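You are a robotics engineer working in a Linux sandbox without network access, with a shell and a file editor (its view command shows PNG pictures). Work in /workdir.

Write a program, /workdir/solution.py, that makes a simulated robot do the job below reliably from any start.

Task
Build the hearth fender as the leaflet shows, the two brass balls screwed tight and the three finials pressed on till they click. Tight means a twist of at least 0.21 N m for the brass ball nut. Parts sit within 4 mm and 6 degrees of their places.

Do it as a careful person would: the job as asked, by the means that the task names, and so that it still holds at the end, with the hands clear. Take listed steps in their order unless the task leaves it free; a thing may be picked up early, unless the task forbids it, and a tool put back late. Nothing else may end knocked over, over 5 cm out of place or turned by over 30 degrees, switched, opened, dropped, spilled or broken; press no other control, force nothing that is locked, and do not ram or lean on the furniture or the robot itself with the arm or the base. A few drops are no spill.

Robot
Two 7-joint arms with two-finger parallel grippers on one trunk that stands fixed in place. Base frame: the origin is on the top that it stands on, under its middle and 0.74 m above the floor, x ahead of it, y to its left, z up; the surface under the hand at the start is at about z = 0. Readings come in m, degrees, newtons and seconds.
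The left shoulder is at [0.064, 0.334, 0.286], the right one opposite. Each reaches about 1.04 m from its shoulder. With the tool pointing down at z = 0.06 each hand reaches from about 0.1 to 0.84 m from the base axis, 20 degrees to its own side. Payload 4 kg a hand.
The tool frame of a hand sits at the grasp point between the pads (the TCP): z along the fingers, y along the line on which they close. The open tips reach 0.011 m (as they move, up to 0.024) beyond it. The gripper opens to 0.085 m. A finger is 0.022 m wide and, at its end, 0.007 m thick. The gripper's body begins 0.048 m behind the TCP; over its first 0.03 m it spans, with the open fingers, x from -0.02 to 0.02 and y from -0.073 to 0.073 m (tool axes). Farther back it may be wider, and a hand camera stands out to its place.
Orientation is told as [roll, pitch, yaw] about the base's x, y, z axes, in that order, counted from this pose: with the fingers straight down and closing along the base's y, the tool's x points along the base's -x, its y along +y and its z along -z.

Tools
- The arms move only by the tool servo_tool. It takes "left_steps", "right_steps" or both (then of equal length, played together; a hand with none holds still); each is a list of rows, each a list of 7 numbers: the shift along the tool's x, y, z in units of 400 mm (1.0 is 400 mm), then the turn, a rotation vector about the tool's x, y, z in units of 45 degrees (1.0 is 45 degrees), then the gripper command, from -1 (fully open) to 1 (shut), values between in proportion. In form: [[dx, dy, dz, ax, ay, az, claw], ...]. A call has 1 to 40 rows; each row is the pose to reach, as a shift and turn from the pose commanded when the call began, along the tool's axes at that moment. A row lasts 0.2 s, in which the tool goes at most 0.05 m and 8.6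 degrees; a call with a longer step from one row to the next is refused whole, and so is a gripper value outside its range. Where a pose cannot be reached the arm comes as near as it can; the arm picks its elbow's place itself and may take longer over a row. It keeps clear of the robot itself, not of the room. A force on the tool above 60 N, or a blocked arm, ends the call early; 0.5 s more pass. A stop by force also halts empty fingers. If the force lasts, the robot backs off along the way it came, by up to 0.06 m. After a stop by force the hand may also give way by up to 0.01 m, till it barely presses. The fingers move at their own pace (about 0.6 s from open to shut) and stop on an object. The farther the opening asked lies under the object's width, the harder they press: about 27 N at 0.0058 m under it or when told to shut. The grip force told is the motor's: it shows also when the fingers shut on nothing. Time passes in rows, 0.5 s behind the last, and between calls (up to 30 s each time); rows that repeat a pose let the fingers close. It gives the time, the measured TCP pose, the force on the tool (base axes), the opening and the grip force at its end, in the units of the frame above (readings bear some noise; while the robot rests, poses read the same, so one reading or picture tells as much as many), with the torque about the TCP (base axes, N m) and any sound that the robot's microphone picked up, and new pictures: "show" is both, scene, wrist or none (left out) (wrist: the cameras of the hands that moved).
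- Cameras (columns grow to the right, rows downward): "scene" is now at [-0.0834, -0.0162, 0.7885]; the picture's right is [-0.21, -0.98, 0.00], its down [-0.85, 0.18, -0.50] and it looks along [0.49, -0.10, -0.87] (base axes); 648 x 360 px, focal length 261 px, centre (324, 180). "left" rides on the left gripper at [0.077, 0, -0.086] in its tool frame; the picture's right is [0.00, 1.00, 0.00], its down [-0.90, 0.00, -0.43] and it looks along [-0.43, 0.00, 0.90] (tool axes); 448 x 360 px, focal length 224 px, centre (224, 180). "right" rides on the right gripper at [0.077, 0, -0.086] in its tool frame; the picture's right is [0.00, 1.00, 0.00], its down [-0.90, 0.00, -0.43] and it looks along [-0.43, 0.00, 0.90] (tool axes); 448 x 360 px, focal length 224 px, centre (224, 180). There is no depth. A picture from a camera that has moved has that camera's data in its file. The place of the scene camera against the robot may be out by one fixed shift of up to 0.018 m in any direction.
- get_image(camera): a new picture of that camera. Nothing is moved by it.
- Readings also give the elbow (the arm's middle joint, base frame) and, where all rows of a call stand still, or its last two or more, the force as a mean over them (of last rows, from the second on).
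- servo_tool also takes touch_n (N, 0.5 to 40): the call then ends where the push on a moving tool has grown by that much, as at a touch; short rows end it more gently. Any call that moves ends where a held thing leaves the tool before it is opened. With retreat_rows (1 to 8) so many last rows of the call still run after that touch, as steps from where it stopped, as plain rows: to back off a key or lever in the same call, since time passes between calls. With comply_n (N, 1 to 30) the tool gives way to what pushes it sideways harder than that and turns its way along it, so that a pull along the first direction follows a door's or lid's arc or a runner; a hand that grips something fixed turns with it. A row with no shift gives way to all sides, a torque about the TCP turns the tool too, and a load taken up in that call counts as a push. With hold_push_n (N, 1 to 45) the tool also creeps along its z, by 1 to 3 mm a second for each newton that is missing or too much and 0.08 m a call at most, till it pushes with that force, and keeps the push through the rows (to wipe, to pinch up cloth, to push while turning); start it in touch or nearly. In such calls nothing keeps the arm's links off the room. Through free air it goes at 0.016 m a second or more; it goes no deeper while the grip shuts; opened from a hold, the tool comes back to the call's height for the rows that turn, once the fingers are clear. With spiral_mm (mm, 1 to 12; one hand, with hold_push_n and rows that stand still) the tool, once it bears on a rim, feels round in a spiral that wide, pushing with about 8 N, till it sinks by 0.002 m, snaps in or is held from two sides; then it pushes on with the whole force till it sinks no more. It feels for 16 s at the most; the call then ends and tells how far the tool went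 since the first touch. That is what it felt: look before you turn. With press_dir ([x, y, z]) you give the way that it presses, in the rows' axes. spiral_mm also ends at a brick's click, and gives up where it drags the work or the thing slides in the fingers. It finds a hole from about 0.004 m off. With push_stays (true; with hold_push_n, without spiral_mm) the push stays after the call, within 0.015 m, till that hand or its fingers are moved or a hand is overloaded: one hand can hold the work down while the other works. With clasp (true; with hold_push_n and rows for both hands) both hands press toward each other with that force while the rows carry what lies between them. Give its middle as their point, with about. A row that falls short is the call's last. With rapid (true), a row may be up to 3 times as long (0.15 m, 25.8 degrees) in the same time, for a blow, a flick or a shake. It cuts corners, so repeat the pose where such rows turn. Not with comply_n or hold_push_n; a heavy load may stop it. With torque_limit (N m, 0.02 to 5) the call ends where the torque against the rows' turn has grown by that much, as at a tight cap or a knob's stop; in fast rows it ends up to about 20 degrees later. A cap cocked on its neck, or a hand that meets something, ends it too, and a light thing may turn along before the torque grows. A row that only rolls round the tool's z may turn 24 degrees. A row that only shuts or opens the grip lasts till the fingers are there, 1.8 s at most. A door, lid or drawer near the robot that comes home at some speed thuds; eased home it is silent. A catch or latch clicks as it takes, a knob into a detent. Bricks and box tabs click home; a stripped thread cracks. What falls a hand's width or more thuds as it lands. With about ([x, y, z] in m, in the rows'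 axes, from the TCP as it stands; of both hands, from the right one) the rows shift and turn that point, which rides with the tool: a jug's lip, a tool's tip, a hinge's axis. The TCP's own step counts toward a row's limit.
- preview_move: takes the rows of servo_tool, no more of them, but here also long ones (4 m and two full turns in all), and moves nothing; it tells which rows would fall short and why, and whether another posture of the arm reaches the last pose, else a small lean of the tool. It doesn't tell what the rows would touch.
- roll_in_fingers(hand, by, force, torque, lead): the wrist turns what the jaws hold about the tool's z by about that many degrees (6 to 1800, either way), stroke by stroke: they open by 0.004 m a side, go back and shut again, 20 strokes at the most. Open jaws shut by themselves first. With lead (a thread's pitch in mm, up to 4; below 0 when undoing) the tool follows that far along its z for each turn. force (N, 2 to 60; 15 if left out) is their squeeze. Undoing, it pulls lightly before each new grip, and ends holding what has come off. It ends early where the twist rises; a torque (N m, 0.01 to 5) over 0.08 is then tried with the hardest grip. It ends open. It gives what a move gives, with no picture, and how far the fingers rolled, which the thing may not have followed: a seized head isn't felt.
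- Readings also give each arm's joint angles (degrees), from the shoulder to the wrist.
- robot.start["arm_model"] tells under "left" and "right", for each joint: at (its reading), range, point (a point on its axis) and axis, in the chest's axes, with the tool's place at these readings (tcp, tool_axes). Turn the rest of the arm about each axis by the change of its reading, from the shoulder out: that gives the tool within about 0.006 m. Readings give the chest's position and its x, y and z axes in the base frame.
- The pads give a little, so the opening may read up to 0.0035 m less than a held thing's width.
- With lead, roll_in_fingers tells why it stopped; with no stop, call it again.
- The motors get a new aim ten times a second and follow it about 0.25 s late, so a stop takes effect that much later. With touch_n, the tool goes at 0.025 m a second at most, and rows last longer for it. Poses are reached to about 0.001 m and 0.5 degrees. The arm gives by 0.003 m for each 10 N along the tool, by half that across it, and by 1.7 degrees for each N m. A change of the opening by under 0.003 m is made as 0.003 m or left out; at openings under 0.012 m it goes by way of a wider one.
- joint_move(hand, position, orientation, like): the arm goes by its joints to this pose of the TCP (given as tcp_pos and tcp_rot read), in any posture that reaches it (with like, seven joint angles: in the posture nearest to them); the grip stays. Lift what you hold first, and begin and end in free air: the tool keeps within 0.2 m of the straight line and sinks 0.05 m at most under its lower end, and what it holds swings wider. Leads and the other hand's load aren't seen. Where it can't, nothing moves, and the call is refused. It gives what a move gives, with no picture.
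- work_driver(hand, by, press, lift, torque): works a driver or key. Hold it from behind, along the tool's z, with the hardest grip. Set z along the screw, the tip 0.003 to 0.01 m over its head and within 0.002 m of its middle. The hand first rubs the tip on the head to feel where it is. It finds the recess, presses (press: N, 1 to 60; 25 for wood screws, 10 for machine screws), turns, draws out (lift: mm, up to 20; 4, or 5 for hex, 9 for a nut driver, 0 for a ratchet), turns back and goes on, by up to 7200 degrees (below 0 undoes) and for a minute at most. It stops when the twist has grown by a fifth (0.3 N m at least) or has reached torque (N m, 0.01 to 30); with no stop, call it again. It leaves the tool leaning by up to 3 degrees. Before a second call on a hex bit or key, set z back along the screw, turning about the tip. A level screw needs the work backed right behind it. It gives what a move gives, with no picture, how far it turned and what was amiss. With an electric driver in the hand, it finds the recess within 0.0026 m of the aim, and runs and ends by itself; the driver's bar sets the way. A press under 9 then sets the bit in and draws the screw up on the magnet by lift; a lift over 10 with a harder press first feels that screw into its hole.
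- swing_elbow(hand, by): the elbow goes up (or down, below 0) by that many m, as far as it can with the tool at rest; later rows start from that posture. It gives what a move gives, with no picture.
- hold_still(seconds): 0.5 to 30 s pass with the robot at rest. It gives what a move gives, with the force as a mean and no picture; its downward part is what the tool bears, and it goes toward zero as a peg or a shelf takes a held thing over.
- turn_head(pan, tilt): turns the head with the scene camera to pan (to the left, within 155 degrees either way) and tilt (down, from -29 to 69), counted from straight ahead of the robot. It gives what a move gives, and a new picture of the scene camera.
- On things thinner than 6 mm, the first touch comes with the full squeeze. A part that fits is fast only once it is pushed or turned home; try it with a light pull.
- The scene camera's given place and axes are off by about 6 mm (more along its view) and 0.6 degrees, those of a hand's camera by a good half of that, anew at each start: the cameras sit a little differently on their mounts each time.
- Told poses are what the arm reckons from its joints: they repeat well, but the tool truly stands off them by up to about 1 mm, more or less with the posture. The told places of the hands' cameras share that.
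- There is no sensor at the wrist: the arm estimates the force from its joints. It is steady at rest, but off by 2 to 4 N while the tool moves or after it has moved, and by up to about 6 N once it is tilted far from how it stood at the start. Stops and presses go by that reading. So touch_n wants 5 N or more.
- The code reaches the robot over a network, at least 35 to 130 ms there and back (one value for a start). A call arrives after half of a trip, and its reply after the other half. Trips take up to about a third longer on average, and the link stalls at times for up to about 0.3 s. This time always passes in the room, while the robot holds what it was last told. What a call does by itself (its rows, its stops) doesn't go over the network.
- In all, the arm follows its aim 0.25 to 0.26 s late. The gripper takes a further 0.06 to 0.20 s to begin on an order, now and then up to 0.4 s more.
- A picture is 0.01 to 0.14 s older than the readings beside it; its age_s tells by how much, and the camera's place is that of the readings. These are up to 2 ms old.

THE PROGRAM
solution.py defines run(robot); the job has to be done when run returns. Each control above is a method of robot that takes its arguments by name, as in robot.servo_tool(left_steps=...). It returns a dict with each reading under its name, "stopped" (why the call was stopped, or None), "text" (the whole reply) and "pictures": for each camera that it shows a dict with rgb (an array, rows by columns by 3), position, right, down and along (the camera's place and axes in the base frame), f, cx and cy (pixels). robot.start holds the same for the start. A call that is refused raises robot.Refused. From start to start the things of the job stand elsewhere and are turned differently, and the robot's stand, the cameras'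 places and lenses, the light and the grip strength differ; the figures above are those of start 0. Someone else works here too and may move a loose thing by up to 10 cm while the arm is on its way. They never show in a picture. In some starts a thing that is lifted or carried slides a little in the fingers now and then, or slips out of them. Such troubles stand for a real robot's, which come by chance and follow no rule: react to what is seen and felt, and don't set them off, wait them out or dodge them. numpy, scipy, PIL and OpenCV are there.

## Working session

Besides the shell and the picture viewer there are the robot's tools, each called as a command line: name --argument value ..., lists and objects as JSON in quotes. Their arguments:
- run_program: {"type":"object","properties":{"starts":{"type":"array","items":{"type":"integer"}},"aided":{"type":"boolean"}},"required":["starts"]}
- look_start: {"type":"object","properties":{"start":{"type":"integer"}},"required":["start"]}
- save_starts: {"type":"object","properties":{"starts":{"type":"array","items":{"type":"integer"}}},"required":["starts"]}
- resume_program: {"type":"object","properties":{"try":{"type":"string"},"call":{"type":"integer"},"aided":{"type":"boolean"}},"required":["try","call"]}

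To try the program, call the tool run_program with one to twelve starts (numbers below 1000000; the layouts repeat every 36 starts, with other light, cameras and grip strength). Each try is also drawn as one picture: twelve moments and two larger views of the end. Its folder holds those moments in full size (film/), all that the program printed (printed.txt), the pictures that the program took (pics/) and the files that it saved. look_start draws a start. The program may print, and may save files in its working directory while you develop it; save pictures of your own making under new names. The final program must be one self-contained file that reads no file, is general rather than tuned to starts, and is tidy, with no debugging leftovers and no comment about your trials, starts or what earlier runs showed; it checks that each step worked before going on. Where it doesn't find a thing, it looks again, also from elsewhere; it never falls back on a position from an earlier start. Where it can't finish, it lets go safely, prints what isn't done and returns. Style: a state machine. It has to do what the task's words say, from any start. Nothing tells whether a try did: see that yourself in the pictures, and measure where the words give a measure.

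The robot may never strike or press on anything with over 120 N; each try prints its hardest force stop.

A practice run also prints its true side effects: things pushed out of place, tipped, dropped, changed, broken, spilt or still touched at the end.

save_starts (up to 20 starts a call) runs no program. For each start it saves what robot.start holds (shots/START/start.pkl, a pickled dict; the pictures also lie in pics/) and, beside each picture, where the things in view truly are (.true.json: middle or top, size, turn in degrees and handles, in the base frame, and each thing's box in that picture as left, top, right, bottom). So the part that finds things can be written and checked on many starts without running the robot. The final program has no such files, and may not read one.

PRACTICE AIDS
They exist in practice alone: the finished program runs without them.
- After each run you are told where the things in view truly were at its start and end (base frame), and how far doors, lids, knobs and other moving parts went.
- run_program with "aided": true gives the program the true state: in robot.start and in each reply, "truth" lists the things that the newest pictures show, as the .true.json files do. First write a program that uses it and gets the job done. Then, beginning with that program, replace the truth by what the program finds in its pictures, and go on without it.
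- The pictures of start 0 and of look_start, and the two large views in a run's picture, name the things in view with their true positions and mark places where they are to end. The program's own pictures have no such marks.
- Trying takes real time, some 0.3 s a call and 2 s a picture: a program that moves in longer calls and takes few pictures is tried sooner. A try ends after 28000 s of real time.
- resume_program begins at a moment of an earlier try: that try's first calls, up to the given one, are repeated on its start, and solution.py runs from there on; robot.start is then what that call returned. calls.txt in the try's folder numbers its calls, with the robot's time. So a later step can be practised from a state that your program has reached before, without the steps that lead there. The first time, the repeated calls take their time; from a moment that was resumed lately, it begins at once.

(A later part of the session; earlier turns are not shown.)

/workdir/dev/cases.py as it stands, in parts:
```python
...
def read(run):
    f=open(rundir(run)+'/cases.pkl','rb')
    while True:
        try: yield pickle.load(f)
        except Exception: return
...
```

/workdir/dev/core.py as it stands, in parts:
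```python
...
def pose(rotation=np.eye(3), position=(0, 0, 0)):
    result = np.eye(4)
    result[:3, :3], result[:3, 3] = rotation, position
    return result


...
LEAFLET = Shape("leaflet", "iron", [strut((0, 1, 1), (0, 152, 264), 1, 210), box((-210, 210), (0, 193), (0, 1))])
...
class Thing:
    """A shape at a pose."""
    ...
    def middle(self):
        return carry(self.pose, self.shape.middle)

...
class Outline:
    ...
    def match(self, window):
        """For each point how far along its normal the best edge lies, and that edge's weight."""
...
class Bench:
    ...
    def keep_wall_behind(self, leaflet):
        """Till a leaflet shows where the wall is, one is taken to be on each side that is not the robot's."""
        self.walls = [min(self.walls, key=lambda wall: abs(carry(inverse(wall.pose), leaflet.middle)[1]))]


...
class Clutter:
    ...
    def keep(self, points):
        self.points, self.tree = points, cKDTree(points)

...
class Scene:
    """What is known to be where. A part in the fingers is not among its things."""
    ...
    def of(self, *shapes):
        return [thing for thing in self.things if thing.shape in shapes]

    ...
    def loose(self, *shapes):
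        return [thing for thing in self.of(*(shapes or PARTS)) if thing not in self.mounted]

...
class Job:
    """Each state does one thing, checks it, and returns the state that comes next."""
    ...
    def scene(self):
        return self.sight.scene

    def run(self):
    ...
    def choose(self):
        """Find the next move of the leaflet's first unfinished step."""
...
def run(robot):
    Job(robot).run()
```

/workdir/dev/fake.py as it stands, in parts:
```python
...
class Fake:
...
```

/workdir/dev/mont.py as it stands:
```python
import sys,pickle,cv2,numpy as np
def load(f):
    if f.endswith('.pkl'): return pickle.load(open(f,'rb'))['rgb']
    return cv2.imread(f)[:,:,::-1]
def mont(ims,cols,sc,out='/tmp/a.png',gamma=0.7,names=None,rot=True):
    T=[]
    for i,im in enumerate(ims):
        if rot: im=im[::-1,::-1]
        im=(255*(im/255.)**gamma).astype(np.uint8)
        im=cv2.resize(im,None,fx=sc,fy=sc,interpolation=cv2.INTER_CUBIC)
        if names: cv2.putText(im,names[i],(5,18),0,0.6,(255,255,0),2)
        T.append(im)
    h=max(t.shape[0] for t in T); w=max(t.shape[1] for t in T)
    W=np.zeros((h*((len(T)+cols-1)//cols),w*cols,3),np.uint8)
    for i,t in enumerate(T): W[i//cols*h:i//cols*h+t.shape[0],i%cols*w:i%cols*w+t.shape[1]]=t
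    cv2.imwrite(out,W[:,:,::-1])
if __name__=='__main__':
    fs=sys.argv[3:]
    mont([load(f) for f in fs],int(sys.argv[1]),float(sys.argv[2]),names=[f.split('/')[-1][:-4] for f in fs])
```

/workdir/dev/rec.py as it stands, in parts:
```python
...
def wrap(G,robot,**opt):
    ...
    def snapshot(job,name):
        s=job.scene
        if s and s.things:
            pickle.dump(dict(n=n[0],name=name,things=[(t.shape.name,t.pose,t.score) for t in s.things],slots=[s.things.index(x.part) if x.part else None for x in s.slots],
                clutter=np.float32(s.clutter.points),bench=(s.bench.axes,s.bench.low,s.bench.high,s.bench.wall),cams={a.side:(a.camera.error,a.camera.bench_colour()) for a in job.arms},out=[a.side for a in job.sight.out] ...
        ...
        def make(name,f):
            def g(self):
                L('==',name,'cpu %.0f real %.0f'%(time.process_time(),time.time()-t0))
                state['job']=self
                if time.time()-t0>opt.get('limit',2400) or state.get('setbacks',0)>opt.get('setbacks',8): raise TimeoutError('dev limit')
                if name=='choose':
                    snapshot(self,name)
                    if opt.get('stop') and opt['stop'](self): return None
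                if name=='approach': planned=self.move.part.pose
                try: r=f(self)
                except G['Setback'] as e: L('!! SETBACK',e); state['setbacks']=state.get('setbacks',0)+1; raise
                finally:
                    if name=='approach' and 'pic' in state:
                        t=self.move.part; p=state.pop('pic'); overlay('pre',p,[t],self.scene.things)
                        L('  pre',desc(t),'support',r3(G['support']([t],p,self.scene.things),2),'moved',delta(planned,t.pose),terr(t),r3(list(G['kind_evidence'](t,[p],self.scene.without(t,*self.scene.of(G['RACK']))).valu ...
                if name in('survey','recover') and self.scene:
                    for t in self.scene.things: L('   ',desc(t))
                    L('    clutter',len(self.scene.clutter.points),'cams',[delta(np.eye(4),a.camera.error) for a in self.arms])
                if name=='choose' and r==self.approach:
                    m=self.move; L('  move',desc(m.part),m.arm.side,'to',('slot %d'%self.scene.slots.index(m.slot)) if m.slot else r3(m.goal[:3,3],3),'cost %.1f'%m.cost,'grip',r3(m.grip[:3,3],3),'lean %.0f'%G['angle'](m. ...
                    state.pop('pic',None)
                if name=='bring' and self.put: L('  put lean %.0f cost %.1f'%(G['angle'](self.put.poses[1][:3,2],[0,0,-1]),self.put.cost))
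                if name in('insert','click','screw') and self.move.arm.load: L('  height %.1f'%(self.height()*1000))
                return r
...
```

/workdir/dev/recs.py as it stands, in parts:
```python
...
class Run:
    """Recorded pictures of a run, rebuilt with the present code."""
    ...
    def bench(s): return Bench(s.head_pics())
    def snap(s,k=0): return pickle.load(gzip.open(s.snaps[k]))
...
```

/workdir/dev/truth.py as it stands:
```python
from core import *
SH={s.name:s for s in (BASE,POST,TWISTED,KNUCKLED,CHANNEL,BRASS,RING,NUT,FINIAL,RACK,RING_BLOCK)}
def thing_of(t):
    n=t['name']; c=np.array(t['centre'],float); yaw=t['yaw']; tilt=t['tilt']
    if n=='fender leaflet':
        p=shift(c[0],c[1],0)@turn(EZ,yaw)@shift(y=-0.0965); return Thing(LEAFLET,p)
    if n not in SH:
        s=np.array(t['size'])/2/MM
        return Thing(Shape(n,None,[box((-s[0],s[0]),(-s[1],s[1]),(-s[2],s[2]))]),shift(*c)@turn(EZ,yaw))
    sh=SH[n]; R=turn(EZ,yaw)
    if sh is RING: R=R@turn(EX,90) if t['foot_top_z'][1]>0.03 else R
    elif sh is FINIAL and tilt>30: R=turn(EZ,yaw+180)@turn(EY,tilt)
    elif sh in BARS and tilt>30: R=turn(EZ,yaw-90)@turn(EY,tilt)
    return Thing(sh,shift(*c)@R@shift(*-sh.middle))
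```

```bash
cd /workdir && for d in runs/015*; do echo "$d: $(grep -c '^== grip' $d/log.txt) grips; $(grep 'SETBACK' $d/log.txt | sed 's/!! SETBACK//' | cut -c1-60 | tr '\n' ';')"; done; python3 - <<'E'
import re,glob,collections
H=collections.defaultdict(list)
for d in sorted(glob.glob('/workdir/runs/015*')):
    st=None;sh=None
    for l in open(d+'/log.txt'):
        if l.startswith('=='): st=l.split()[1]
        m=re.match(r'  move (\w+ \w+)',l)
        if m: sh=m[1]
        m=re.match(r'  height (\S+)',l)
        if m: H[sh,st].append(float(m[1]))
for k,v in H.items(): print(k,sorted(v))
E
grep -h REFUSED runs/015*/log.txt | cut -c1-220 | sed 's/#[0-9]*//' | sort | uniq -c
```

```text
runs/015_start0: 18 grips;  the hand does not come clear;
runs/015_start1: 17 grips;  the channel rail has slipped out; the left arm was stopped on its way: stopped (left hand): t; the bud finial is not where it was; the bud finial has slipped out;
runs/015_start10: 18 grips; 
runs/015_start11: 16 grips; 
runs/015_start12: 2 grips;  the left arm was stopped on its way: stopped (left hand): t; the left arm was stopped on its way: stopped (left hand): t; the left arm was stopped on its way: stopped (left hand): t; the left arm was stopped on its way: stopped (left hand): t; the left arm was stopped on its way: stopped (left hand): t; the left arm was stopped on its way: stopped (left hand): t; the left arm was stopped on its way: stopped (left hand): t; the left arm was stopped on its way: stopped (left hand): t; the left arm was stopped on its way: stopped (left hand): t;
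runs/015_start2: 15 grips;  the left arm finds no way up;
runs/015_start3: 15 grips;  the hand does not come clear;
runs/015_start4: 1 grips; 
runs/015_start7: 15 grips;  the fingers did not shut on the brass ball nut; the bud finial is not where it was; the hand does not come clear;
runs/015_start8: 5 grips;  the collared post does not go in; the right arm was stopped on its way: stopped (right hand):;
('collared post', 'insert') [-1.1, -0.4, -0.4, -0.4, -0.1, -0.1, -0.1, 0.0, 0.3, 0.4, 0.7, 0.9, 1.0, 1.2, 1.2, 1.7, 2.7, 2.7, 9.0, 17.1, 17.4, 17.5]
('knuckled bar', 'insert') [-1.0, -0.4, 0.1, 0.3, 0.4, 0.9, 1.4]
('twisted bar', 'insert') [-1.4, -1.0, -0.9, -0.4, -0.2, 0.0, 0.1, 0.1, 0.4, 0.4, 0.4, 0.5, 0.7, 0.8, 1.6, 1.7, 28.7]
('channel rail', 'insert') [-0.4, -0.3, -0.1, 0.0, 0.2, 0.3, 0.3]
('forged ring', 'insert') [-1.6, -1.2, -0.8, -0.6, -0.5, -0.3, -0.3, -0.3, -0.3, -0.3, -0.3, -0.2, -0.1, 0.0, -0.0, 0.1, 0.1, 0.2, 0.2, 0.2, 0.2, 0.3, 0.5, 0.6, 0.6, 1.0, 1.0, 1.4]
('brass rail', 'insert') [-0.9, -0.7, -0.2, -0.0, 0.1, 0.2, 0.9]
('brass ball', 'insert') [6.5, 6.5, 6.8, 6.8, 6.9, 6.9, 7.0, 7.1, 7.1, 7.4, 7.4, 7.5, 7.5, 7.6, 13.8]
('brass ball', 'screw') [-2.0, -2.0, -1.6, -1.5, -1.3, -1.2, -1.1, -1.1, -0.9, -0.1, 0.4, 0.4, 1.2, 1.7]
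('bud finial', 'insert') [0.3, 0.5, 1.1, 1.1, 1.5, 3.2]
('bud finial', 'click') [-2.8, -1.5, -1.3, -0.3, -0.1, 1.7]
      6    joint_move REFUSED it found no way there; nothing moved
```

```bash
cd /workdir && grep -n "brass ball" runs/015_start7/log.txt | cut -c1-230 | head -40
```

```text
75:    brass ball nut [0.489, -0.388, 0.018] z[0.0, 0.0, 1.0] 1.00
76:    brass ball nut [0.088, -0.232, 0.016] z[0.26, 0.37, 0.89] 0.96
718:  move brass ball nut [0.489, -0.388, 0.018] z[0.0, 0.0, 1.0] 1.00 right to slot 11 cost 0.7 grip [0.0, 0.0, 0.033] lean 0 open 0.055
725:  pre brass ball nut [0.488, -0.389, 0.017] z[0.0, -0.0, 1.0] 1.00 support [0.54, 84.0] moved [0.5, -1.1, -0.0] [0.0, 0.0, -0.0] err [400.3, -157.9, -0.5] 
730:!! SETBACK the fingers did not shut on the brass ball nut
731:PRINT Setback: the fingers did not shut on the brass ball nut
746:    brass ball nut [0.088, -0.232, 0.016] z[0.26, 0.37, 0.89] 0.96
761:    brass ball nut [0.443, -0.333, 0.017] z[-0.0, 0.0, 1.0] 0.98
764:  move brass ball nut [0.443, -0.333, 0.017] z[-0.0, 0.0, 1.0] 0.98 right to slot 11 cost 0.7 grip [0.0, -0.0, 0.033] lean 0 open 0.055
770:  pre brass ball nut [0.443, -0.333, 0.017] z[-0.0, 0.0, 1.0] 0.98 support [0.58, 85.0] moved [-0.1, -0.2, -0.0] [0.0, -0.0, 0.0] err [354.6, -102.0, -1.1] 
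812:PRINT Step 7: a brass ball nut is in place
814:  move brass ball nut [0.088, -0.232, 0.016] z[0.26, 0.37, 0.89] 0.96 left to slot 12 cost 1.2 grip [0.0, 0.0, 0.033] lean 27 open 0.055
821:  pre brass ball nut [0.09, -0.229, 0.016] z[0.29, 0.35, 0.89] 0.96 support [0.42, 77.0] moved [3.0, 0.8, 1.5] [2.3, -0.1, 0.0] err [2.3, 2.2, -1.9] 
828:  TRUE before lift brass ball nut in tool [-3.8, -0.6, -0.3] tilt 0 believed 27 gap 0.0308
832:  TRUE lifted brass ball nut in tool [-3.9, -0.2, 0.4] tilt 0 believed 27 gap 0.0308
840:  TRUE side brass ball nut in tool [-4.2, -0.1, -0.2] tilt 27 believed 0 gap 0.0308
845:  TRUE over brass ball nut in tool [-0.5, 1.8, -0.2] tilt 26 believed 0 gap 0.0308
855:  TRUE before screw brass ball nut in tool [-0.2, 1.2, -0.1] tilt 27 believed 0 gap 0.0308
864:  TRUE before release brass ball nut in tool [3.4, 1.9, -1.5] tilt 0 believed 0 gap 0.0441
874:PRINT Step 7: a brass ball nut is in place
915:    brass ball nut [0.361, 0.186, 0.216] z[0.0, 0.0, 1.0] 0.98
916:    brass ball nut [0.361, -0.054, 0.216] z[0.0, 0.0, 1.0] 0.96
998:    brass ball nut [0.361, 0.186, 0.216] z[0.0, 0.0, 1.0] 0.98
999:    brass ball nut [0.361, -0.054, 0.216] z[0.0, 0.0, 1.0] 0.96
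```

```bash
cd /workdir && grep -n "move \|height\|TRUE\|SETBACK\|sits\|pre " runs/015_start8/log.txt | cut -c1-200 | head -60; grep -h -B12 "height 28.7" runs/015*/log.txt | cut -c1-260
```

```text
144:  move collared post [0.809, -0.014, 0.105] z[0.01, -0.01, 1.0] 0.49 right to slot 0 cost 2.0 grip [-0.003, 0.0, 0.164] lean 35 open 0.036000000000000004
151:  pre collared post [0.812, -0.017, 0.105] z[0.0, -0.01, 1.0] 0.49 support [0.73, 121.0] moved [2.7, -3.1, 0.0] [0.0, -0.2, 0.9] err [1.5, -1.3, -1.2] [0.09, 0.01, 0.0]
157:  TRUE before lift collared post in tool [-0.7, -0.6, -1.9] tilt 0 believed 0 gap 0.0121
161:  TRUE lifted collared post in tool [-0.5, -0.8, -2.3] tilt 0 believed 0 gap 0.0121
169:  TRUE side collared post in tool [-0.5, -0.3, -1.7] tilt 0 believed 0 gap 0.0121
173:  TRUE over collared post in tool [-0.3, -1.1, -2.2] tilt 0 believed 0 gap 0.0121
178:  TRUE over collared post in tool [-0.6, -0.8, -2.3] tilt 0 believed 0 gap 0.0121
185:  height -1.1
187:  TRUE before release collared post in tool [-0.4, -0.8, -1.6] tilt 0 believed 0 gap 0.0121
197:  sits 0 True [[0.66, 122.0], [0.3, 305.0]] err [2.0, -0.3, 0.0]
200:  move collared post [0.75, 0.194, 0.014] z[-0.93, 0.35, 0.1] 0.74 left to slot 1 cost 5.6 grip [-0.009, 0.0, 0.146] lean 29 open 0.036000000000000004
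207:  pre collared post [0.752, 0.192, 0.014] z[-0.93, 0.35, 0.1] 0.74 support [0.55, 216.0] moved [-0.3, 1.3, -2.6] [-0.0, -0.0, -0.0] err [-106.2, 207.7, -92.4] [0.07, 0.0, -0.02]
240:  height 17.4
265:  height 17.5
290:  height 17.1
293:!! SETBACK the collared post does not go in
343:  move collared post [0.711, -0.017, 0.105] z[0.02, -0.02, 1.0] 0.43 right to slot 1 cost 1.3 grip [-0.001, 0.0, 0.165] lean 14 open 0.036000000000000004
350:  pre collared post [0.709, -0.02, 0.105] z[0.02, -0.01, 1.0] 0.43 support [0.39, 141.0] moved [-1.8, -3.0, 0.0] [-0.1, 0.0, -0.0] err [-148.9, -4.1, -0.6] [0.09, 0.01, 0.01]
379:  height 1.7
389:  sits 1 True [[0.36, 139.0], [0.34, 302.0]] err [-220.8, -8.6, 8.0]
474:  move twisted bar [0.858, -0.015, 0.106] z[0.01, -0.01, 1.0] 0.52 right to slot 3 cost 2.4 grip [-0.003, 0.0, 0.164] lean 35 open 0.036000000000000004
483:  pre twisted bar [0.859, -0.017, 0.106] z[0.01, -0.01, 1.0] 0.52 support [0.59, 80.0] moved [1.2, -2.2, 0.0] [0.1, 0.0, -0.0] err [-47.0, -1.2, -0.1] [0.06, 0.01, -0.04]
490:  TRUE before lift twisted bar in tool [38.7, -0.5, 26.5] tilt 0 believed 1 gap 0.0121
514:  height 0.1
524:  sits 3 True [[0.51, 82.0], [0.57, 322.0]] err [-302.7, -13.4, 8.5]
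527:  move twisted bar [0.906, -0.015, 0.106] z[0.0, 0.0, 1.0] 0.56 right to slot 4 cost 3.5 grip [-0.004, 0.0, 0.164] lean 45 open 0.036000000000000004
534:  pre twisted bar [0.907, -0.018, 0.106] z[0.0, -0.0, 1.0] 0.56 support [0.67, 116.0] moved [1.2, -2.0, 0.0] [0.4, 0.1, -0.2] err [1.2, -1.6, 0.1] [-0.06, 0.0, -0.07]
540:  TRUE before lift twisted bar in tool [-0.9, -1.6, -0.7] tilt 0 believed 0 gap 0.0121
544:  TRUE lifted twisted bar in tool [-1.0, -1.6, -0.8] tilt 0 believed 0 gap 0.0121
552:  TRUE side twisted bar in tool [-0.8, -0.1, -0.0] tilt 0 believed 0 gap 0.0121
556:  TRUE over twisted bar in tool [-0.8, 0.4, -0.4] tilt 1 believed 0 gap 0.0121
561:  TRUE over twisted bar in tool [-1.5, 0.1, -1.1] tilt 0 believed 0 gap 0.0121
568:  height 0.8
570:  TRUE before release twisted bar in tool [-1.9, 0.3, 0.0] tilt 0 believed 0 gap 0.0121
580:  sits 4 True [[0.29, 116.0], [0.51, 324.0]] err [-1.1, 0.8, 0.5]
698:!! SETBACK the right arm was stopped on its way: stopped (right hand): the arm was blocked (upper arm on something outside); the commanded pose is now the measured one
  fender True [0.7, 362.0] [0.9, -0.3, 0.0] [0.0, 0.0, 0.1] err [0.8, 1.1, 0.0]
  #231 servo l t444 [0.3601, 0.0058, 0.4072] [0.3, -0.1, 89.5] F [-0.6, 1.7, -3.2] g 0.0119  
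  #232 servo l t452 [0.3601, 0.0054, 0.2258] [0.3, 0.0, 90.0] F [0.3, 0.8, -1.2] g 0.0119 {'touch_n': 10} 
  #233 pic left
  TRUE over twisted bar in tool [-2.7, 2.1, -0.3] tilt 1 believed 0 gap 0.0119
  fender True [0.68, 339.0] [-0.5, 0.0, 0.0] [0.0, 0.0, -0.0] err [0.9, 1.6, 0.0]
== insert cpu 47 real 599
  #234 servo l t452 [0.3599, 0.0066, 0.2265] [0.2, 0.0, 89.5] F [0.7, 0.6, -1.5] g 0.0119  
  #235 servo l t454 [0.3602, 0.0071, 0.2132] [0.2, 0.0, 90.0] F [0.8, 0.3, -0.8] g 0.0119 {'touch_n': 8} 
  #236 servo l t455 [0.3602, 0.0069, 0.2112] [0.2, 0.0, 90.0] F [0.8, 0.8, -1.2] g 0.0119 {'touch_n': 8} 
  #237 servo l t456 [0.3602, 0.0059, 0.2104] [0.2, 0.0, 90.0] F [0.9, 0.5, -1.2] g 0.0119 {'touch_n': 8} stopped in row 4 (left hand): TOUCH
  #238 servo l t473 [0.3599, 0.0057, 0.2093] [0.3, -0.1, 90.3] F [-0.6, 1.8, 3.6] g 0.0119 {'hold_push_n': 10, 'spiral_mm': 4} the left tool went since the first touch: [-0.0005, 0.0, -0.0008]
  height 28.7
```

```bash
cd /workdir && grep -h -B3 -A6 "REFUSED" runs/015_start2/log.txt | cut -c1-200 | head -50; grep -n -B14 -A3 "stopped on its way" runs/015_start1/log.txt | cut -c1-250 | head -40
```

```text
  #20 pic left
  #21 joint l t41 [0.5026, 0.0736, 0.3398] [0.2, 11.5, 149.9] F [-0.8, 1.1, -0.3] g 0.0852  
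  #22 pic left
  #23 joint_move REFUSED it found no way there; nothing moved
!! SETBACK the left arm finds no way up
PRINT Setback: the left arm finds no way up
== begin cpu 3 real 48
  #24 joint l t44 [0.4217, 0.329, 0.8681] [-0.8, 80.0, 179.0] F [2.0, 2.2, -0.8] g 0.0852  
== survey cpu 3 real 56
  #27 joint l t52 [0.1236, 0.5546, 0.3405] [0.2, 11.3, -60.0] F [0.2, -0.2, -1.4] g 0.0852  
--
  #198 pic right
  TRUE lifted knuckled bar in tool [-0.2, -0.6, -0.1] tilt 95 believed 95 gap 0.012
== bring cpu 60 real 527
  #199 joint_move REFUSED it found no way there; nothing moved
  #200 joint_move REFUSED it found no way there; nothing moved
  #201 joint r t408 [0.2735, -0.0131, 0.1773] [43.0, -2.2, -132.4] F [-3.2, 5.6, -4.6] g 0.012  
  #202 joint r t412 [0.3653, 0.0742, 0.3477] [0.4, 64.8, 172.0] F [-1.0, 3.6, -4.7] g 0.012  
  #203 joint r t414 [0.3648, 0.0734, 0.1975] [0.2, 64.8, 171.9] F [-0.2, 3.1, -3.1] g 0.012  
  #204 servo r t415 [0.3649, 0.0734, 0.198] [0.3, 64.7, 171.5] F [-0.4, 2.6, -2.7] g 0.012  
  put lean 65 cost 1.0
== set_down cpu 61 real 544
903-  pre bud finial [0.185, -0.232, 0.012] z[-0.91, -0.42, 0.02] 0.99 support [0.72, 94.0] moved [0.0, 1.6, 0.5] [-0.3, 0.0, 0.0] err [2.8, 0.8, 0.0] 
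904-== grip cpu 69 real 2022
905-  #561 servo l t1350 [0.1911, -0.2293, 0.0699] [0.2, -0.9, -155.0] F [-0.9, -1.5, 0.0] g 0.0483  
906-  #562 servo l t1352 [0.1904, -0.2297, 0.0268] [0.3, -0.9, -155.0] F [0.3, -0.8, -1.1] g 0.048 {'touch_n': 10} 
907-  #563 servo l t1353 [0.1905, -0.2297, 0.0258] [-0.4, -1.2, -154.5] F [0.6, -0.7, -0.3] g 0.048  
908-  #564 servo l t1355 [0.1905, -0.2297, 0.0257] [-0.4, -1.2, -154.5] F [0.5, -0.5, -0.5] g 0.0237  
909-  #565 pic left
910-  TRUE before lift bud finial in tool [-3.2, 0.3, 0.0] tilt 89 believed 89 gap 0.0237
911-== lift cpu 69 real 2029
912-  #566 servo l t1358 [0.1904, -0.2293, 0.0805] [-0.3, -1.2, -154.5] F [-0.2, 0.4, -2.2] g 0.0237 {'touch_n': 18} 
913-  #567 pic left
914-  TRUE lifted bud finial in tool [-2.9, -0.2, -0.2] tilt 89 believed 89 gap 0.0237
915-== bring cpu 69 real 2034
916-  #568 joint l t1360 [0.1951, -0.1868, 0.0814] [-0.3, -1.1, -166.3] F [1.4, -1.1, -1.3] g 0.0  stopped (left hand): the held thing left the tool; the commanded pose is now the measured one
917:!! SETBACK the left arm was stopped on its way: stopped (left hand): the held thing left the tool; the commanded pose is now the measured one
918:PRINT Setback: the left arm was stopped on its way: stopped (left hand): the held thing left the tool; the commanded pose is now the measured one
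919-== recover cpu 69 real 2037
920-  #569 servo l t1361 [0.1949, -0.1869, 0.0813] [-0.3, -1.2, -166.4] F [1.3, -1.1, -1.1] g 0.0099  
921-  #570 servo l t1364 [0.1955, -0.1874, 0.1409] [-0.3, -1.2, -166.4] F [0.9, -0.8, -1.7] g 0.0099 {'touch_n': 15} 
```

```bash
cd /workdir && sed -n 95,362p src/c3_search.py
```

```text
              @ turn(np.cross(EZ, axis) + 1e-9 * EX, tilt - angle(axis, EZ)) @ shift(*-thing.middle) @ thing.pose)
        options.append((at, np.linalg.norm(carry(at - thing.pose, shape.vertices), axis=1).max()))
    return min(options, key=lambda option: option[1])


def odd_rests(shape):
    """Poses of a shape that lies on other things, or has fallen."""
    long_ = shape in BARS + RAILS
    lying = turn(EY, 0 if shape in RAILS else 90)
    poses = [rested(shape, turn(EY, tilt) @ lying, rise * MM)
             for tilt in ((0, 14, -14, 30, -30) if long_ else (0, 25, -25)) for rise in (0, 12, 26, 42)]
    return poses + [rested(shape, turn(EX, roll)) for roll in (90, 180) if shape in RAILS]


def scattered(points, count):
    """So many of the points, spread evenly."""
    chosen, gaps = [], np.full(len(points), np.inf)
    for _ in range(min(count, len(points))):
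        chosen.append(gaps.argmax())
        gaps = np.minimum(gaps, np.linalg.norm(points - points[chosen[-1]], axis=1))
    return points[chosen]


def stencil(shape, rest):
    """Points of the search levels that lie in a resting shape, and points close around it."""
    if shape is LEAFLET:
        shape = Shape("foot", None, [box((-210, 210), (0, 193), (0, 8))])
    corners = carry(rest, shape.vertices)
    low, high = corners.min(0), corners.max(0)
    step = max(1.5 * MM, np.sqrt(np.prod((high - low)[:2])) / 50)
    levels = LEVELS[(LEVELS > low[2]) & (LEVELS < high[2])]
    levels = levels if len(levels) else LEVELS[[np.abs(LEVELS - (low[2] + high[2]) / 2).argmin()]]
    grid = np.stack(np.meshgrid(*(np.arange(a - 0.012, b + 0.012, step) for a, b in zip(low[:2], high[:2])), levels), -1)
    grid = grid.reshape(-1, 3)
    depth = shape.distance(carry(inverse(rest), grid))
    return scattered(grid[depth < depth.min().clip(-3 * MM, None) + 1.8 * MM], 150), scattered(grid[np.abs(depth - 6 * MM) < 3 * MM], 150)


class Field:
    """How much each place over a part of the bench has a tone that no known thing accounts for."""

    def __init__(self, tone, pictures, known, bench, low, high):
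        self.corner = np.asarray(low[:2]) - 0.15
        size = ((np.asarray(high[:2]) + 0.15 - self.corner) / CELL).astype(int)
        sums = np.zeros((len(LEVELS), size[1], size[0], 2), np.float32)
        for picture in pictures:
            weight = ramp(steepness(picture), 0.35, 1) ** 2 / np.float32(picture.eye[2]) * picture.over_bench
            weight *= 1 - picture.silhouette([t for t in known if t.shape.tone == tone], 2)
            image = np.dstack([picture.tones[tone] * weight, weight])
            for level, height in enumerate(LEVELS[LEVELS < picture.eye[2] - 0.05]):
                sums[level] += plan_view(picture, image, self.corner, size, height)
        self.values = (sums[..., 0] + 0.08) / (sums[..., 1] + 0.3)
        places = self.corner + CELL * np.stack(np.meshgrid(*map(np.arange, size)), -1)
        self.wanted = ((places > low[:2]) & (places < high[:2])).all(-1)
        self.wanted &= bench.contains(np.dstack([places, 0 * places[..., :1]]))

    def means(self, points, cells, yaws):
        """For each cell and yaw the tone's mean over the points, turned by that yaw and put on that cell."""
        field = self.values
        turned = np.round(points @ spins(EZ, yaws).transpose(0, 2, 1) / CELL).astype(np.int32)
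        levels = np.abs(points[:, 2:] - LEVELS).argmin(1)
        offsets = (levels * field.shape[1] + turned[..., 1]) * field.shape[2] + turned[..., 0]
        return np.stack([field.take(cells[:, None] + row, mode="clip").mean(1) for row in offsets], 1)

    def proposals(self, shape, rest, count):
        """The likeliest poses of a resting shape, each with its score."""
        inside, outside = stencil(shape, rest)
        anchor = inside[np.linalg.norm(inside - inside.mean(0), axis=1).argmin()]
        inside, outside = inside - anchor * (1, 1, 0), outside - anchor * (1, 1, 0)
        radius = np.linalg.norm(inside[:, :2], axis=1).max()
        notch = min(2.5 * CELL / radius, 0.5)
        likely = (self.values[np.abs(LEVELS - anchor[2]).argmin()] > 0.4) & self.wanted
        likely &= ndimage.distance_transform_cdt(likely) * CELL < radius + 0.01
        likely[::2, ::2] = likely[1::2, 1::2] = False
        cells, yaws, width = np.flatnonzero(likely), np.arange(0, 2 * np.pi, notch), likely.shape[1]

        def scores(points, cells, yaws):
            return (self.means(inside[:points], cells, yaws)
                    - self.means(outside[:points], cells, yaws))

        cells = cells[np.argsort(-scores(14, cells, yaws).max(1))[:1500]]
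        table, found = scores(60, cells, yaws), []
        around = (np.arange(-3, 4)[:, None] * width + np.arange(-3, 4)).ravel()
        while len(found) < count and table.size and table.max() > 0.12:
            row, column = np.unravel_index(table.argmax(), table.shape)
            near, fine = cells[row] + around, yaws[column] + np.linspace(-notch, notch, 5)
            close = scores(150, near, fine)
            k, j = np.unravel_index(close.argmax(), close.shape)
            place = self.corner + CELL * np.array([near[k] % width, near[k] // width])
            found.append((close.max(), shift(*place) @ turn(EZ, np.degrees(fine[j])) @ shift(*-anchor[:2]) @ rest))
            gaps = np.hypot(cells % width - cells[row] % width, cells // width - cells[row] // width) * CELL
            table[gaps < max(0.012, 0.35 * radius)] = 0
        return found


def best_views(thing, pictures, count):
    """The pictures that show the most of a thing from nearest."""
    corners = carry(thing.pose, thing.shape.vertices)
    worth = [p.shows(p.project(corners)).mean() ** 2 / np.linalg.norm(thing.middle - p.eye) for p in pictures]
    return [pictures[k] for k in np.argsort(worth)[::-1][:count] if worth[k] > 0.15]


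def overlaps(thing, others):
    """Whether a good part of a thing would lie in another one."""
    core = carry(thing.pose, filling(thing.shape))
    return any(np.mean(o.shape.distance(carry(inverse(o.pose), core)) < MM) > 0.25 for o in others
               if np.linalg.norm(o.middle - thing.middle) < 0.3)


@functools.cache
def filling(shape):
    spheres = shape.spheres[shape.spheres[:, 3] > 0]
    points = (spheres[:, None, :3] + 0.7 * spheres[:, None, 3:] * np.vstack([np.eye(3), -np.eye(3)])).reshape(-1, 3)
    return scattered(points[shape.distance(points) < 0], 40)


def judge(thing, pictures, known):
    """How well the pictures bear a thing out, from 0 to 1."""
    outline, seen = agreement(thing, pictures, known)
    filled, spilt = likeness(thing, pictures, known)
    return outline * min(1, 0.6 + seen / 2) * ramp(filled - 2 * spilt, -0.4, 0.8)


def lookalikes(thing):
    """The thing's pose, and the one turned end for end where that is easily taken for it."""
    axis = thing.pose[:3, 2]
    if thing.shape is RING or abs(axis[2]) > 0.7 and thing.shape is not LEAFLET:
        return [thing.pose]
    pivot = EZ - axis[2] * axis * (thing.shape in BARS and abs(axis[2]) > 0.12)
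    return [thing.pose, shift(*thing.middle) @ turn(pivot, 180) @ shift(*-thing.middle) @ thing.pose]


def gap(thing, others):
    """The free room around a thing."""
    spheres = thing.shape.spheres
    return Obstacles(others).clearance(carry(thing.pose[None], spheres[:, :3]), spheres[:, 3])[0]


def examine(thing, views, known, slop=7 * MM):
    """Fit and score a thing. A part is taken to rest on the bench unless another pose is clearly better."""
    shape, others, ways = thing.shape, [t for t in known if t is not thing], []

    def fitted(start, play):
        fit = Thing(shape, start)
        adjust([fit], views, play, slop, others)
        fit.score = judge(fit, views, others)
        return fit

    for start in lookalikes(thing) if views else ():
        rest, distance = nearest_rest(Thing(shape, start))
        fits = [fitted(rest, ON_BENCH)] if distance < 12 * MM or shape not in PARTS else []
        if shape in PARTS and (not fits or 0.1 < fits[0].score < 0.93 or distance > MM):
            fits.append(fitted(start, ANY_WAY))
            fits[-1].score -= 0.03 if gap(fits[-1], others) < 6 * MM else 0.15
            rest, distance = nearest_rest(fits[-1])
            if distance < 8 * MM:
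                fits.append(fitted(rest, ON_BENCH))
        ways.append(max(fits, key=lambda fit: fit.score))
    ways = [way for way in ways if way.score >= max(w.score for w in ways) - 0.15 * (shape in BARS)]
    best = max(ways, key=lambda way: gain(way, views, others)) if len(ways) > 1 else next(iter(ways), None)
    thing.score, thing.pose = (best.score, best.pose) if best else (0, thing.pose)
    if shape in BARS and thing.score > SURE / 2:
        evidence = kind_evidence(thing, views, others)
        thing.score -= 0.3 * ramp(max(evidence.values()) - evidence[shape], 0, 0.03)
    return thing.score


def discover(shape, count, field, pictures, known, doubt):
    """Up to so many things of this shape that are not yet known, the surest first."""
    tried, found = [], []

    def accept(score):
        for thing in sorted(tried, key=lambda t: -t.score):
            if thing.score > score and len(found) < count and not overlaps(thing, known + found):
                found.append(thing)

    for poses in (rests, odd_rests)[:1 + (shape in PARTS)]:
        if len(found) < count:
            proposals = [(contrast - doubt(Thing(shape, at)), Thing(shape, at))
                         for rest in poses(shape) for contrast, at in field.proposals(shape, rest, 2 * count + 6)]
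            things = (thing for _, thing in sorted(proposals, key=lambda p: -p[0]) if not overlaps(thing, known + found))
            for thing in itertools.islice(things, 3 * count + 8):
                examine(thing, best_views(thing, pictures, 5), known + found)
                thing.score -= doubt(thing)
                tried.append(thing)
                accept(0.88)
                if len(found) == count:
                    break
            accept(0.72)
    accept(SURE if shape in PARTS else SURE / 2)
    return found


def kind_evidence(bar, pictures, others):
    """For each kind of bar, how much better than a twisted one it explains the pictures of this bar."""
    sums = {shape: sum(pixel_sums(Thing(shape, bar.pose), p, others) for p in pictures) for shape in BARS}
    filled, inner, spilt, band = sums[TWISTED] + (0, 10, 0, 10)
    limit = 0.55 * filled / inner + 0.45 * spilt / band
    return {shape: (s[0] - sums[TWISTED][0] - limit * (s[1] - sums[TWISTED][1])) / inner for shape, s in sums.items()}


def side_views(rack, pictures):
    """The best of the pictures in which the bars in the block stand apart."""
    row = Thing(RACK, shift(z=0.09) @ rack.pose)
    pictures = [p for p in pictures if abs(unit(p.eye - row.middle) @ rack.pose[:3, 1]) > 0.25]
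    return [p for p in best_views(row, pictures, 4) if p.shows(p.project(row.middle))]


def bars_in_rack(rack, missing, views, known):
    """The missing bars that stand in the holes of the block."""
    bars = [Thing(TWISTED, rack.pose @ shift(x * MM, 0, RACK_FLOOR)) for x in RACK_PLACES]
    evidence, found = {}, []
    for bar in bars:
        others = [t for t in known + bars if t not in (rack, bar)]
        adjust([bar], views, IN_HOLE, 4 * MM, others + [rack], bar.pose)
        bar.score = np.subtract(*likeness(bar, views, others))
        evidence[bar] = kind_evidence(bar, views, others)
    bars = sorted((bar for bar in bars if bar.score > 0.27), key=lambda bar: -bar.score)
    for shape, least in ((KNUCKLED, 0.04), (POST, 0.0), (TWISTED, 0.0)):
        likely = [bar for bar in bars if bar not in found and evidence[bar][shape] >= least]
        for bar in sorted(likely, key=lambda bar: -evidence[bar][shape])[:missing[shape]]:
            bar.shape = shape
            found.append(bar)
    return found


class Clutter:
    """Points of whatever stands on the bench that no known thing accounts for."""
    HEIGHTS = np.append(np.arange(5, 60, 6), np.arange(68, 170, 14)) * MM

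    def __init__(self, pictures=(), known=()):
        corner, size = np.array([-0.2, -1.0]), (470, 640)
        sums = np.zeros((len(self.HEIGHTS), size[1], size[0], 2), np.float32)
        for picture in pictures:
            weight = ramp(steepness(picture), 0.45, 0.6) * picture.over_bench * (1 - picture.silhouette(known, 2))
            bare = np.float32(picture.tones["bench"] > 0.5)
            image = np.dstack([(1 - bare) * weight, grown(bare, -1) * weight])
            for level, height in enumerate(self.HEIGHTS[self.HEIGHTS < picture.eye[2] - 0.04]):
                sums[level] += plan_view(picture, image, corner, size, height)
        taken = (sums[..., 0] > 1.4) & (sums[..., 1] < 0.4 + 0.12 * sums[..., 0])
        labels, count = ndimage.label(taken)
        standing = np.isin(np.arange(count + 1), labels[0]) & (np.bincount(labels.ravel()) > 12)
        level, row, column = np.nonzero(taken & standing[labels])
        self.keep(np.column_stack([corner + CELL * np.column_stack([column, row]), self.HEIGHTS[level]]))
        self.leave_out(known)

    def keep(self, points):
        self.points, self.tree = points, cKDTree(points)

    def leave_out(self, things):
        stays = np.ones(len(self.points), bool)
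        for thing in things:
            near = np.flatnonzero(np.linalg.norm(self.points - thing.middle, axis=1) < 0.3)
            stays[near] &= thing.shape.distance(carry(inverse(thing.pose), self.points[near])) > 4 * MM
        self.keep(self.points[stays])

    def carve(self, pictures):
        """Drop the points through which two of the pictures show the bench."""
        bare = sum(lookup(grown(np.float32(p.tones["bench"] > 0.5) * p.over_bench * p.clear, -1), p.project(self.points))
                   for p in pictures)
        self.keep(self.points[bare < 1.5])

    def clearance(self, centres, radii, most=0.04):
        """For each stack of spheres the free room around it, up to most."""
        radii = np.broadcast_to(radii, centres.shape[:2])
        low, gaps = centres[..., 2] - radii < self.HEIGHTS[-1] + most, np.full(radii.shape, most)
        gaps[low] = self.tree.query(centres[low], distance_upper_bound=most + radii.max())[0] - radii[low]
        return gaps.min(1).clip(None, most)
```

```bash
cd /workdir && grep -h -o "heard.*" runs/015*/log.txt | cut -c1-80 | sort | uniq -c; python3 - <<'E'
import re,glob,collections
for d in sorted(glob.glob('/workdir/runs/015*')):
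    L=open(d+'/log.txt').read().split('\n'); last=None
    for i,l in enumerate(L):
        m=re.match(r'== (\w+) cpu (\d+)',l)
        if m:
            if last and int(m[2])-last[1]>25: print(d[-7:],last[0],int(m[2])-last[1],L[last[2]+1][:150])
            last=(m[1],int(m[2]),i)
E
grep -h " roll_" runs/015_start10/log.txt | cut -c1-330
```

```text
      6 heard: snap
_start0 survey 51   #5 joint l t23 [0.1262, 0.5051, 0.3404] [0.0, 11.6, -89.9] F [0.2, 0.2, 1.5] g 0.0853  
_start1 survey 34   #5 joint l t24 [0.1645, 0.6552, 0.3405] [-0.1, 11.4, -59.8] F [-0.1, -1.2, -1.4] g 0.0851  
_start1 choose 232   move bud finial [0.176, -0.19, 0.01] z[-0.95, -0.17, -0.27] 0.95 left to [0.175, -0.021, 0.012] cost 2.4 grip [-0.014, 0.0, 0.009] lean 9 open 0.048
start10 survey 44   #5 joint l t22 [0.5001, 0.2167, 0.3402] [-0.1, 11.6, 180.0] F [-0.6, 0.9, 0.2] g 0.0853  
start11 survey 57   #5 joint l t22 [0.288, 0.1357, 0.6033] [0.2, 18.2, 140.5] F [2.1, 2.2, -0.4] g 0.0851  
start11 choose 75   move bud finial [0.339, -0.733, 0.012] z[0.85, 0.52, 0.02] 0.98 right to [0.45, 0.0, 0.0] cost 4.2 grip [-0.012, -0.0, 0.026] lean 54 open 0.048
start11 choose 79   move bud finial [0.426, -0.603, 0.012] z[-0.98, 0.19, 0.02] 0.99 right to [0.45, 0.0, 0.0] cost 5.2 grip [-0.016, 0.0, 0.021] lean 24 open 0.048
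start12 survey 47   #6 joint l t22 [0.3427, 0.0884, 0.6292] [18.3, 40.4, 171.6] F [-1.3, 0.4, -0.2] g 0.0851  
_start2 survey 53   #27 joint l t52 [0.1236, 0.5546, 0.3405] [0.2, 11.3, -60.0] F [0.2, -0.2, -1.4] g 0.0852  
_start2 choose 399   move bud finial [0.168, -0.29, 0.012] z[-0.21, -0.98, 0.02] 0.99 left to slot 15 cost 8.4 grip [-0.02, 0.004, 0.015] lean 15 open 0.048
_start3 survey 49   #6 joint l t23 [0.5086, 0.1637, 0.3395] [-0.1, 11.5, 150.0] F [1.3, 0.2, 0.0] g 0.0851  
_start3 choose 89   move bud finial [0.345, -0.353, 0.012] z[0.74, -0.67, 0.02] 1.00 right to [0.175, 0.0, 0.0] cost 4.3 grip [-0.012, 0.0, 0.026] lean 54 open 0.048
_start4 survey 183   #6 joint l t23 [0.1313, 0.4895, 0.3403] [0.1, 11.6, -89.9] F [-0.2, -0.7, -1.6] g 0.0853  
_start4 choose 88 == survey cpu 272 real 700
_start4 survey 229   #108 joint r t370 [0.2923, -0.1772, 0.3401] [0.1, 11.5, -60.0] F [0.1, 1.7, 1.3] g 0.0853  
_start4 survey 94   #244 joint r t767 [0.3758, -0.2013, 0.3405] [0.1, 11.5, -30.0] F [-0.9, 0.8, 1.1] g 0.0853  
_start4 survey 96   #355 joint l t1062 [0.1159, 0.5918, 0.3401] [0.0, 11.6, -90.2] F [2.3, -0.3, -1.6] g 0.0853  
_start4 survey 111   #439 joint l t1284 [0.1495, 0.5542, 0.3401] [-0.1, 11.7, -119.9] F [-0.4, -2.0, -1.7] g 0.0853  
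_start7 survey 40   #5 joint l t24 [0.1452, 0.4657, 0.34] [0.2, 11.4, -90.1] F [-1.3, 0.3, -0.8] g 0.0851  
_start8 survey 115   #5 joint l t24 [0.7245, 0.2258, 0.34] [0.0, 11.7, -179.9] F [-0.4, -0.9, -1.4] g 0.085  
  #507 roll_ l t951 [0.363, 0.2952, 0.2349] [0.3, -0.3, 20.5] F [-1.4, -0.2, 1.0] g 0.0473  fingers rolled: 860.0 / strokes: 6
  #508 roll_ l t1012 [0.3623, 0.2954, 0.2319] [-0.4, -0.5, 20.2] F [-1.3, 1.7, 0.8] g 0.0473  fingers rolled: 720.0 / strokes: 5
  #509 roll_ l t1079 [0.3621, 0.2948, 0.2295] [0.0, 0.6, -177.4] F [-1.4, -1.1, 0.8] g 0.0473  fingers rolled: 604.0 / strokes: 6 / stopped: the twist at the wrist rose to the torque asked for
  #544 roll_ r t1201 [0.3469, 0.0546, 0.2351] [0.5, 0.2, 26.2] F [0.4, 1.4, 0.9] g 0.0455  fingers rolled: 990.0 / strokes: 6
  #545 roll_ r t1264 [0.3451, 0.0543, 0.234] [-0.5, -0.1, 26.3] F [0.1, 1.0, 0.5] g 0.046  fingers rolled: 720.0 / strokes: 5
  #546 roll_ r t1321 [0.3453, 0.0554, 0.2323] [0.0, 0.2, 111.0] F [0.7, 1.8, 1.6] g 0.046  fingers rolled: 482.0 / strokes: 5 / stopped: the twist at the wrist rose to the torque asked for
```

```bash
cd /workdir && cat dev/fake.py | head -30; cat src/b2_kinematics.py; grep -n "move bud finial" runs/015_start2/log.txt | cut -c1-120; ls runs/015_start2/snap*
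```

```text
"""Kinematic stand-in for the robot, for testing planners offline."""
import pickle,numpy as np
import core
from core import *
class Fake:
    class Refused(Exception): pass
    def __init__(s,n):
        s.start=pickle.load(open(f'/workdir/shots/{n%36}/start.pkl','rb')); s.state=dict(s.start); s.state['stopped']=None; s.state['text']=''
        ch=pose(np.array(s.start["chest axes"]).T, s.start["chest position"])
        s.ch={k:Chain(s.start['arm_model'][k],ch) for k in('left','right')}; s.calls=0
    def put(s,side,q):
        t=s.ch[side].forward(q[None])[0][0]; s.state=dict(s.state)
        s.state[side+'_joint angles']=np.degrees(q).tolist(); s.state[side+'_tcp_pos']=t[:3,3].tolist()
        s.state[side+'_tcp_rot']=Rotation.from_matrix(t[:3,:3]@TOOL_DOWN).as_euler('xyz',degrees=True).tolist()
    def joint_move(s,hand,position,orientation,like):
        q=np.radians(like); s.state['time']+=1+np.abs(np.degrees(q)-s.state[hand+'_joint angles']).max()/30; s.put(hand,q); s.calls+=1; return s.state
    def servo_tool(s,left_steps=None,right_steps=None,**k):
        for side,rows in(('left',left_steps),('right',right_steps)):
            if not rows: continue
            q=np.radians(s.state[side+'_joint angles'])[None]; t0=s.ch[side].forward(q)[0][0]
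            for r in rows:
                t=t0@pose(Rotation.from_rotvec(np.array(r[3:6])*np.pi/4).as_matrix(),np.array(r[:3])*0.4)
                q,ok=s.ch[side].follow(q,t)
            s.put(side,q[0]); s.state[side+'_finger_gap']=max(0.012,(1-rows[-1][6])/2*FULL_GAP); s.state['time']+=0.5+0.2*len(rows)
        s.calls+=1; return s.state
    def roll_in_fingers(s,**k): return dict(s.state,text="twist")
    def turn_head(s,**k): return s.state
    def preview_move(s,**k): return dict(text='every row is in reach')
    def get_image(s,camera): return dict(pictures={camera:None})
# ----------------------------------------------------------------------------- kinematics

def spins(axis, angles):
    """Rotation matrices about one axis."""
    k = np.cross(np.eye(3), axis)
    angles = np.asarray(angles)[..., None, None]
    return np.eye(3) + np.sin(angles) * k + (1 - np.cos(angles)) * (k @ k)


def zyz(r):
    """Both sets of z-y-z angles of a stack of rotations."""
    a = np.arctan2(r[..., 1, 2], r[..., 0, 2])
    b = np.arccos(np.clip(r[..., 2, 2], -1, 1))
    c = np.arctan2(r[..., 2, 1], -r[..., 2, 0])
    return np.stack([a, b, c], -1), np.stack([a + np.pi, -b, c + np.pi], -1)


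class Chain:
    """The joints of one arm, with angles in radians."""

    def __init__(self, model, chest):
        self.points = carry(chest, model["point"])
        self.axes = unit(np.array(model["axis"]) @ chest[:3, :3].T)
        self.tool = chest @ aimed(model["tool_axes"][2], model["tool_axes"][0], model["tcp"])
        self.limits = np.radians(model["range"])
        tool, points, axes = self.forward(-np.radians([model["at"]]))
        self.tool, self.points, self.axes = tool[0], points[0], axes[0]
        self.signs = np.sign([self.axes[j, 1 if j % 2 else 2] for j in range(7)])
        self.shoulder = np.append(self.points[0, :2], self.points[1, 2])
        self.upper, self.fore = np.diff(self.points[[1, 3, 5], 2])
        self.hand = self.tool[2, 3] - self.points[5, 2]

    def forward(self, q):
        """Tool poses, joint points and joint axes of a stack of postures."""
        count = len(q)
        rotation, offset = np.tile(np.eye(3), (count, 1, 1)), np.zeros((count, 3))
        points, axes = np.empty((count, 7, 3)), np.empty((count, 7, 3))
        for j in range(7):
            points[:, j] = rotation @ self.points[j] + offset
            axes[:, j] = rotation @ self.axes[j]
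            rotation = rotation @ spins(self.axes[j], q[:, j])
            offset = points[:, j] - rotation @ self.points[j]
        tools = np.tile(np.eye(4), (count, 1, 1))
        tools[:, :3, :3] = rotation @ self.tool[:3, :3]
        tools[:, :3, 3] = rotation @ self.tool[:3, 3] + offset
        return tools, points, axes

    def slack(self, q):
        """How far the postures are from the nearest joint limit."""
        return np.minimum(q - self.limits[:, 0], self.limits[:, 1] - q).min(-1)

    def follow(self, q, target, rounds=4):
        """The postures next to q that reach the target, and which of them do."""
        for k in range(rounds + 1):
            tools, points, axes = self.forward(q)
            twist = rotvec(target[..., :3, :3] @ tools[:, :3, :3].transpose(0, 2, 1))
            error = np.hstack([target[..., :3, 3] - tools[:, :3, 3], 0.3 * twist])
            if k == rounds:
                return q, np.linalg.norm(error, axis=1) < 1.5 * MM
            jacobian = np.concatenate([np.cross(axes, tools[:, None, :3, 3] - points), 0.3 * axes], 2)
            normal = jacobian.transpose(0, 2, 1) @ jacobian + 1e-5 * np.eye(6)
            q = q + np.clip((jacobian @ np.linalg.solve(normal, error[..., None]))[..., 0], -0.4, 0.4)

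    def chord(self, target):
        return target[:3, 3] - self.hand * target[:3, 2] - self.shoulder

    def spans(self, target):
        """Whether the arm is long enough, and not too long, for the target."""
        return 0.2 < np.linalg.norm(self.chord(target)) < self.upper + self.fore - 3 * MM

    def postures(self, target):
        """Postures with the elbow up that reach the target, over the elbow's whole swing."""
        if not self.spans(target):
            return np.zeros((0, 7))
        chord = self.chord(target)
        reach = np.linalg.norm(chord)
        axis = chord / reach
        along = (self.upper ** 2 - self.fore ** 2 + reach ** 2) / (2 * reach)
        up = unit(EZ - axis[2] * axis + 1e-6 * EX)
        swing = np.radians(np.arange(-90, 91, 15))[:, None]
        out = np.cos(swing) * up + np.sin(swing) * np.cross(axis, up)
        elbow = along * axis + np.sqrt(self.upper ** 2 - along ** 2) * out
        upper, fore = unit(elbow), unit(chord - elbow)
        hinge = self.signs[3] * unit(np.cross(upper, fore))
        bend = self.signs[3] * np.radians(angle(upper, fore))
        first = np.stack([np.cross(hinge, upper), hinge, upper], -1)
        last = (first @ spins(EY, bend)).transpose(0, 2, 1) @ target[:3, :3] @ self.tool[:3, :3].T
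        q = np.vstack([np.column_stack([a, bend, b]) for a in zyz(first) for b in zyz(last)])
        q = (q * self.signs + np.pi) % (2 * np.pi) - np.pi
        q = q[self.slack(q) > 0]
        if len(q):
            q, reached = self.follow(q, target)
            q = q[reached & (self.slack(q) > np.radians(3))]
        return q
994:  move bud finial [0.168, -0.29, 0.012] z[-0.21, -0.98, 0.02] 0.99 left to slot 15 cost 8.4 grip [-0.02, 0.004, 0.01
runs/015_start2/snap_0115.pkl
runs/015_start2/snap_0150.pkl
runs/015_start2/snap_0185.pkl
runs/015_start2/snap_0216.pkl
runs/015_start2/snap_0250.pkl
runs/015_start2/snap_0285.pkl
runs/015_start2/snap_0319.pkl
runs/015_start2/snap_0347.pkl
runs/015_start2/snap_0377.pkl
runs/015_start2/snap_0408.pkl
runs/015_start2/snap_0439.pkl
runs/015_start2/snap_0470.pkl
runs/015_start2/snap_0504.pkl
runs/015_start2/snap_0544.pkl
runs/015_start2/snap_0581.pkl
runs/015_start2/snap_0618.pkl
runs/015_start2/snap_0656.pkl
```

```bash
cd /workdir && cat > dev/snap.py <<'E'
"""A Job on the fake robot, restored from a snapshot."""
import os; os.environ['OPENBLAS_NUM_THREADS']='1'
import sys; sys.path[:0]=['/workdir/dev']
from recs import *
from fake import Fake
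def job_at(run,k):
    R=Run(run,upto=12); s=R.snap(k); n=int(R.dir.split('start')[-1])
    job=Job(Fake(n)); scene=job.sight.scene=Scene(R.bench)
    scene.things=[Thing(SH[a],p) for a,p,_ in s['things']]
    for slot,i in zip(scene.slots,s['slots']): slot.part=None if i is None else scene.things[i]
    scene.clutter.keep(np.float64(s['clutter'])); job.sight.calibrated=True
    if scene.of(LEAFLET): scene.bench.keep_wall_behind(scene.of(LEAFLET)[0])
    return job
E
cat > /tmp/w/prof.py <<'E'
import sys; sys.path[:0]=['/workdir/dev']
from snap import *
import cProfile,pstats,time
job=job_at(sys.argv[1],int(sys.argv[2]))
print([(t.shape.name,t.middle.round(3),t.pose[:3,2].round(2)) for t in job.scene.loose()], len(job.scene.clutter.points))
t=time.process_time(); cProfile.run('r=job.choose()','/tmp/w/p'); print(r.__name__,time.process_time()-t, job.move and (job.move.cost,job.move.slot,job.move.goal[:3,3]))
pstats.Stats('/tmp/w/p').sort_stats('cumtime').print_stats(18)
E
timeout 550 python3 /tmp/w/prof.py 015_start11 -1 | cut -c1-170 | grep -v "^$"
```

```text
[('bud finial', array([ 0.175, -0.687,  0.012]), array([-0.25,  0.97,  0.02])), ('bud finial', array([ 0.426, -0.603,  0.012]), array([-0.98,  0.19,  0.02]))] 71768
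approach 1.6015488960000002 (np.float64(5.524173188351201), <core.Slot object at 0x7f0c949d57e0>, array([ 0.3431142, -0.166776 ,  0.198    ]))
Fri Dec 25 01:32:36 2026    /tmp/w/p
         848142 function calls (830968 primitive calls) in 1.601 seconds
   Ordered by: cumulative time
   List reduced from 239 to 18 due to restriction <18>
   ncalls  tottime  percall  cumtime  percall filename:lineno(function)
        1    0.000    0.000    1.601    1.601 {built-in method builtins.exec}
        1    0.000    0.000    1.600    1.600 <string>:1(<module>)
        1    0.000    0.000    1.600    1.600 /workdir/dev/core.py:2080(choose)
        1    0.000    0.000    1.600    1.600 {built-in method builtins.next}
        2    0.000    0.000    1.600    0.800 /workdir/dev/core.py:2096(moves)
17499/325    0.005    0.000    1.589    0.005 {built-in method builtins.sorted}
        3    0.000    0.000    1.589    0.530 /workdir/dev/core.py:2110(<genexpr>)
        2    0.000    0.000    1.589    0.794 /workdir/dev/core.py:1750(direct)
        2    0.000    0.000    1.588    0.794 /workdir/dev/core.py:1697(transfer)
      464    0.002    0.000    1.574    0.003 /workdir/dev/core.py:1616(reach)
      464    0.009    0.000    1.570    0.003 /workdir/dev/core.py:1622(solve)
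       16    0.001    0.000    1.254    0.078 /workdir/dev/core.py:1644(leaving)
      627    0.007    0.000    1.066    0.002 /workdir/dev/core.py:1293(clearance)
      528    0.001    0.000    1.048    0.002 /workdir/dev/core.py:1302(around)
     1807    0.045    0.000    0.989    0.001 /workdir/dev/core.py:282(clearance)
      836    0.272    0.000    0.822    0.001 /workdir/dev/core.py:273(distance)
    19171    0.664    0.000    0.664    0.000 {method 'reduce' of 'numpy.ufunc' objects}
       54    0.003    0.000    0.457    0.008 /workdir/dev/core.py:1368(postures_along)
```

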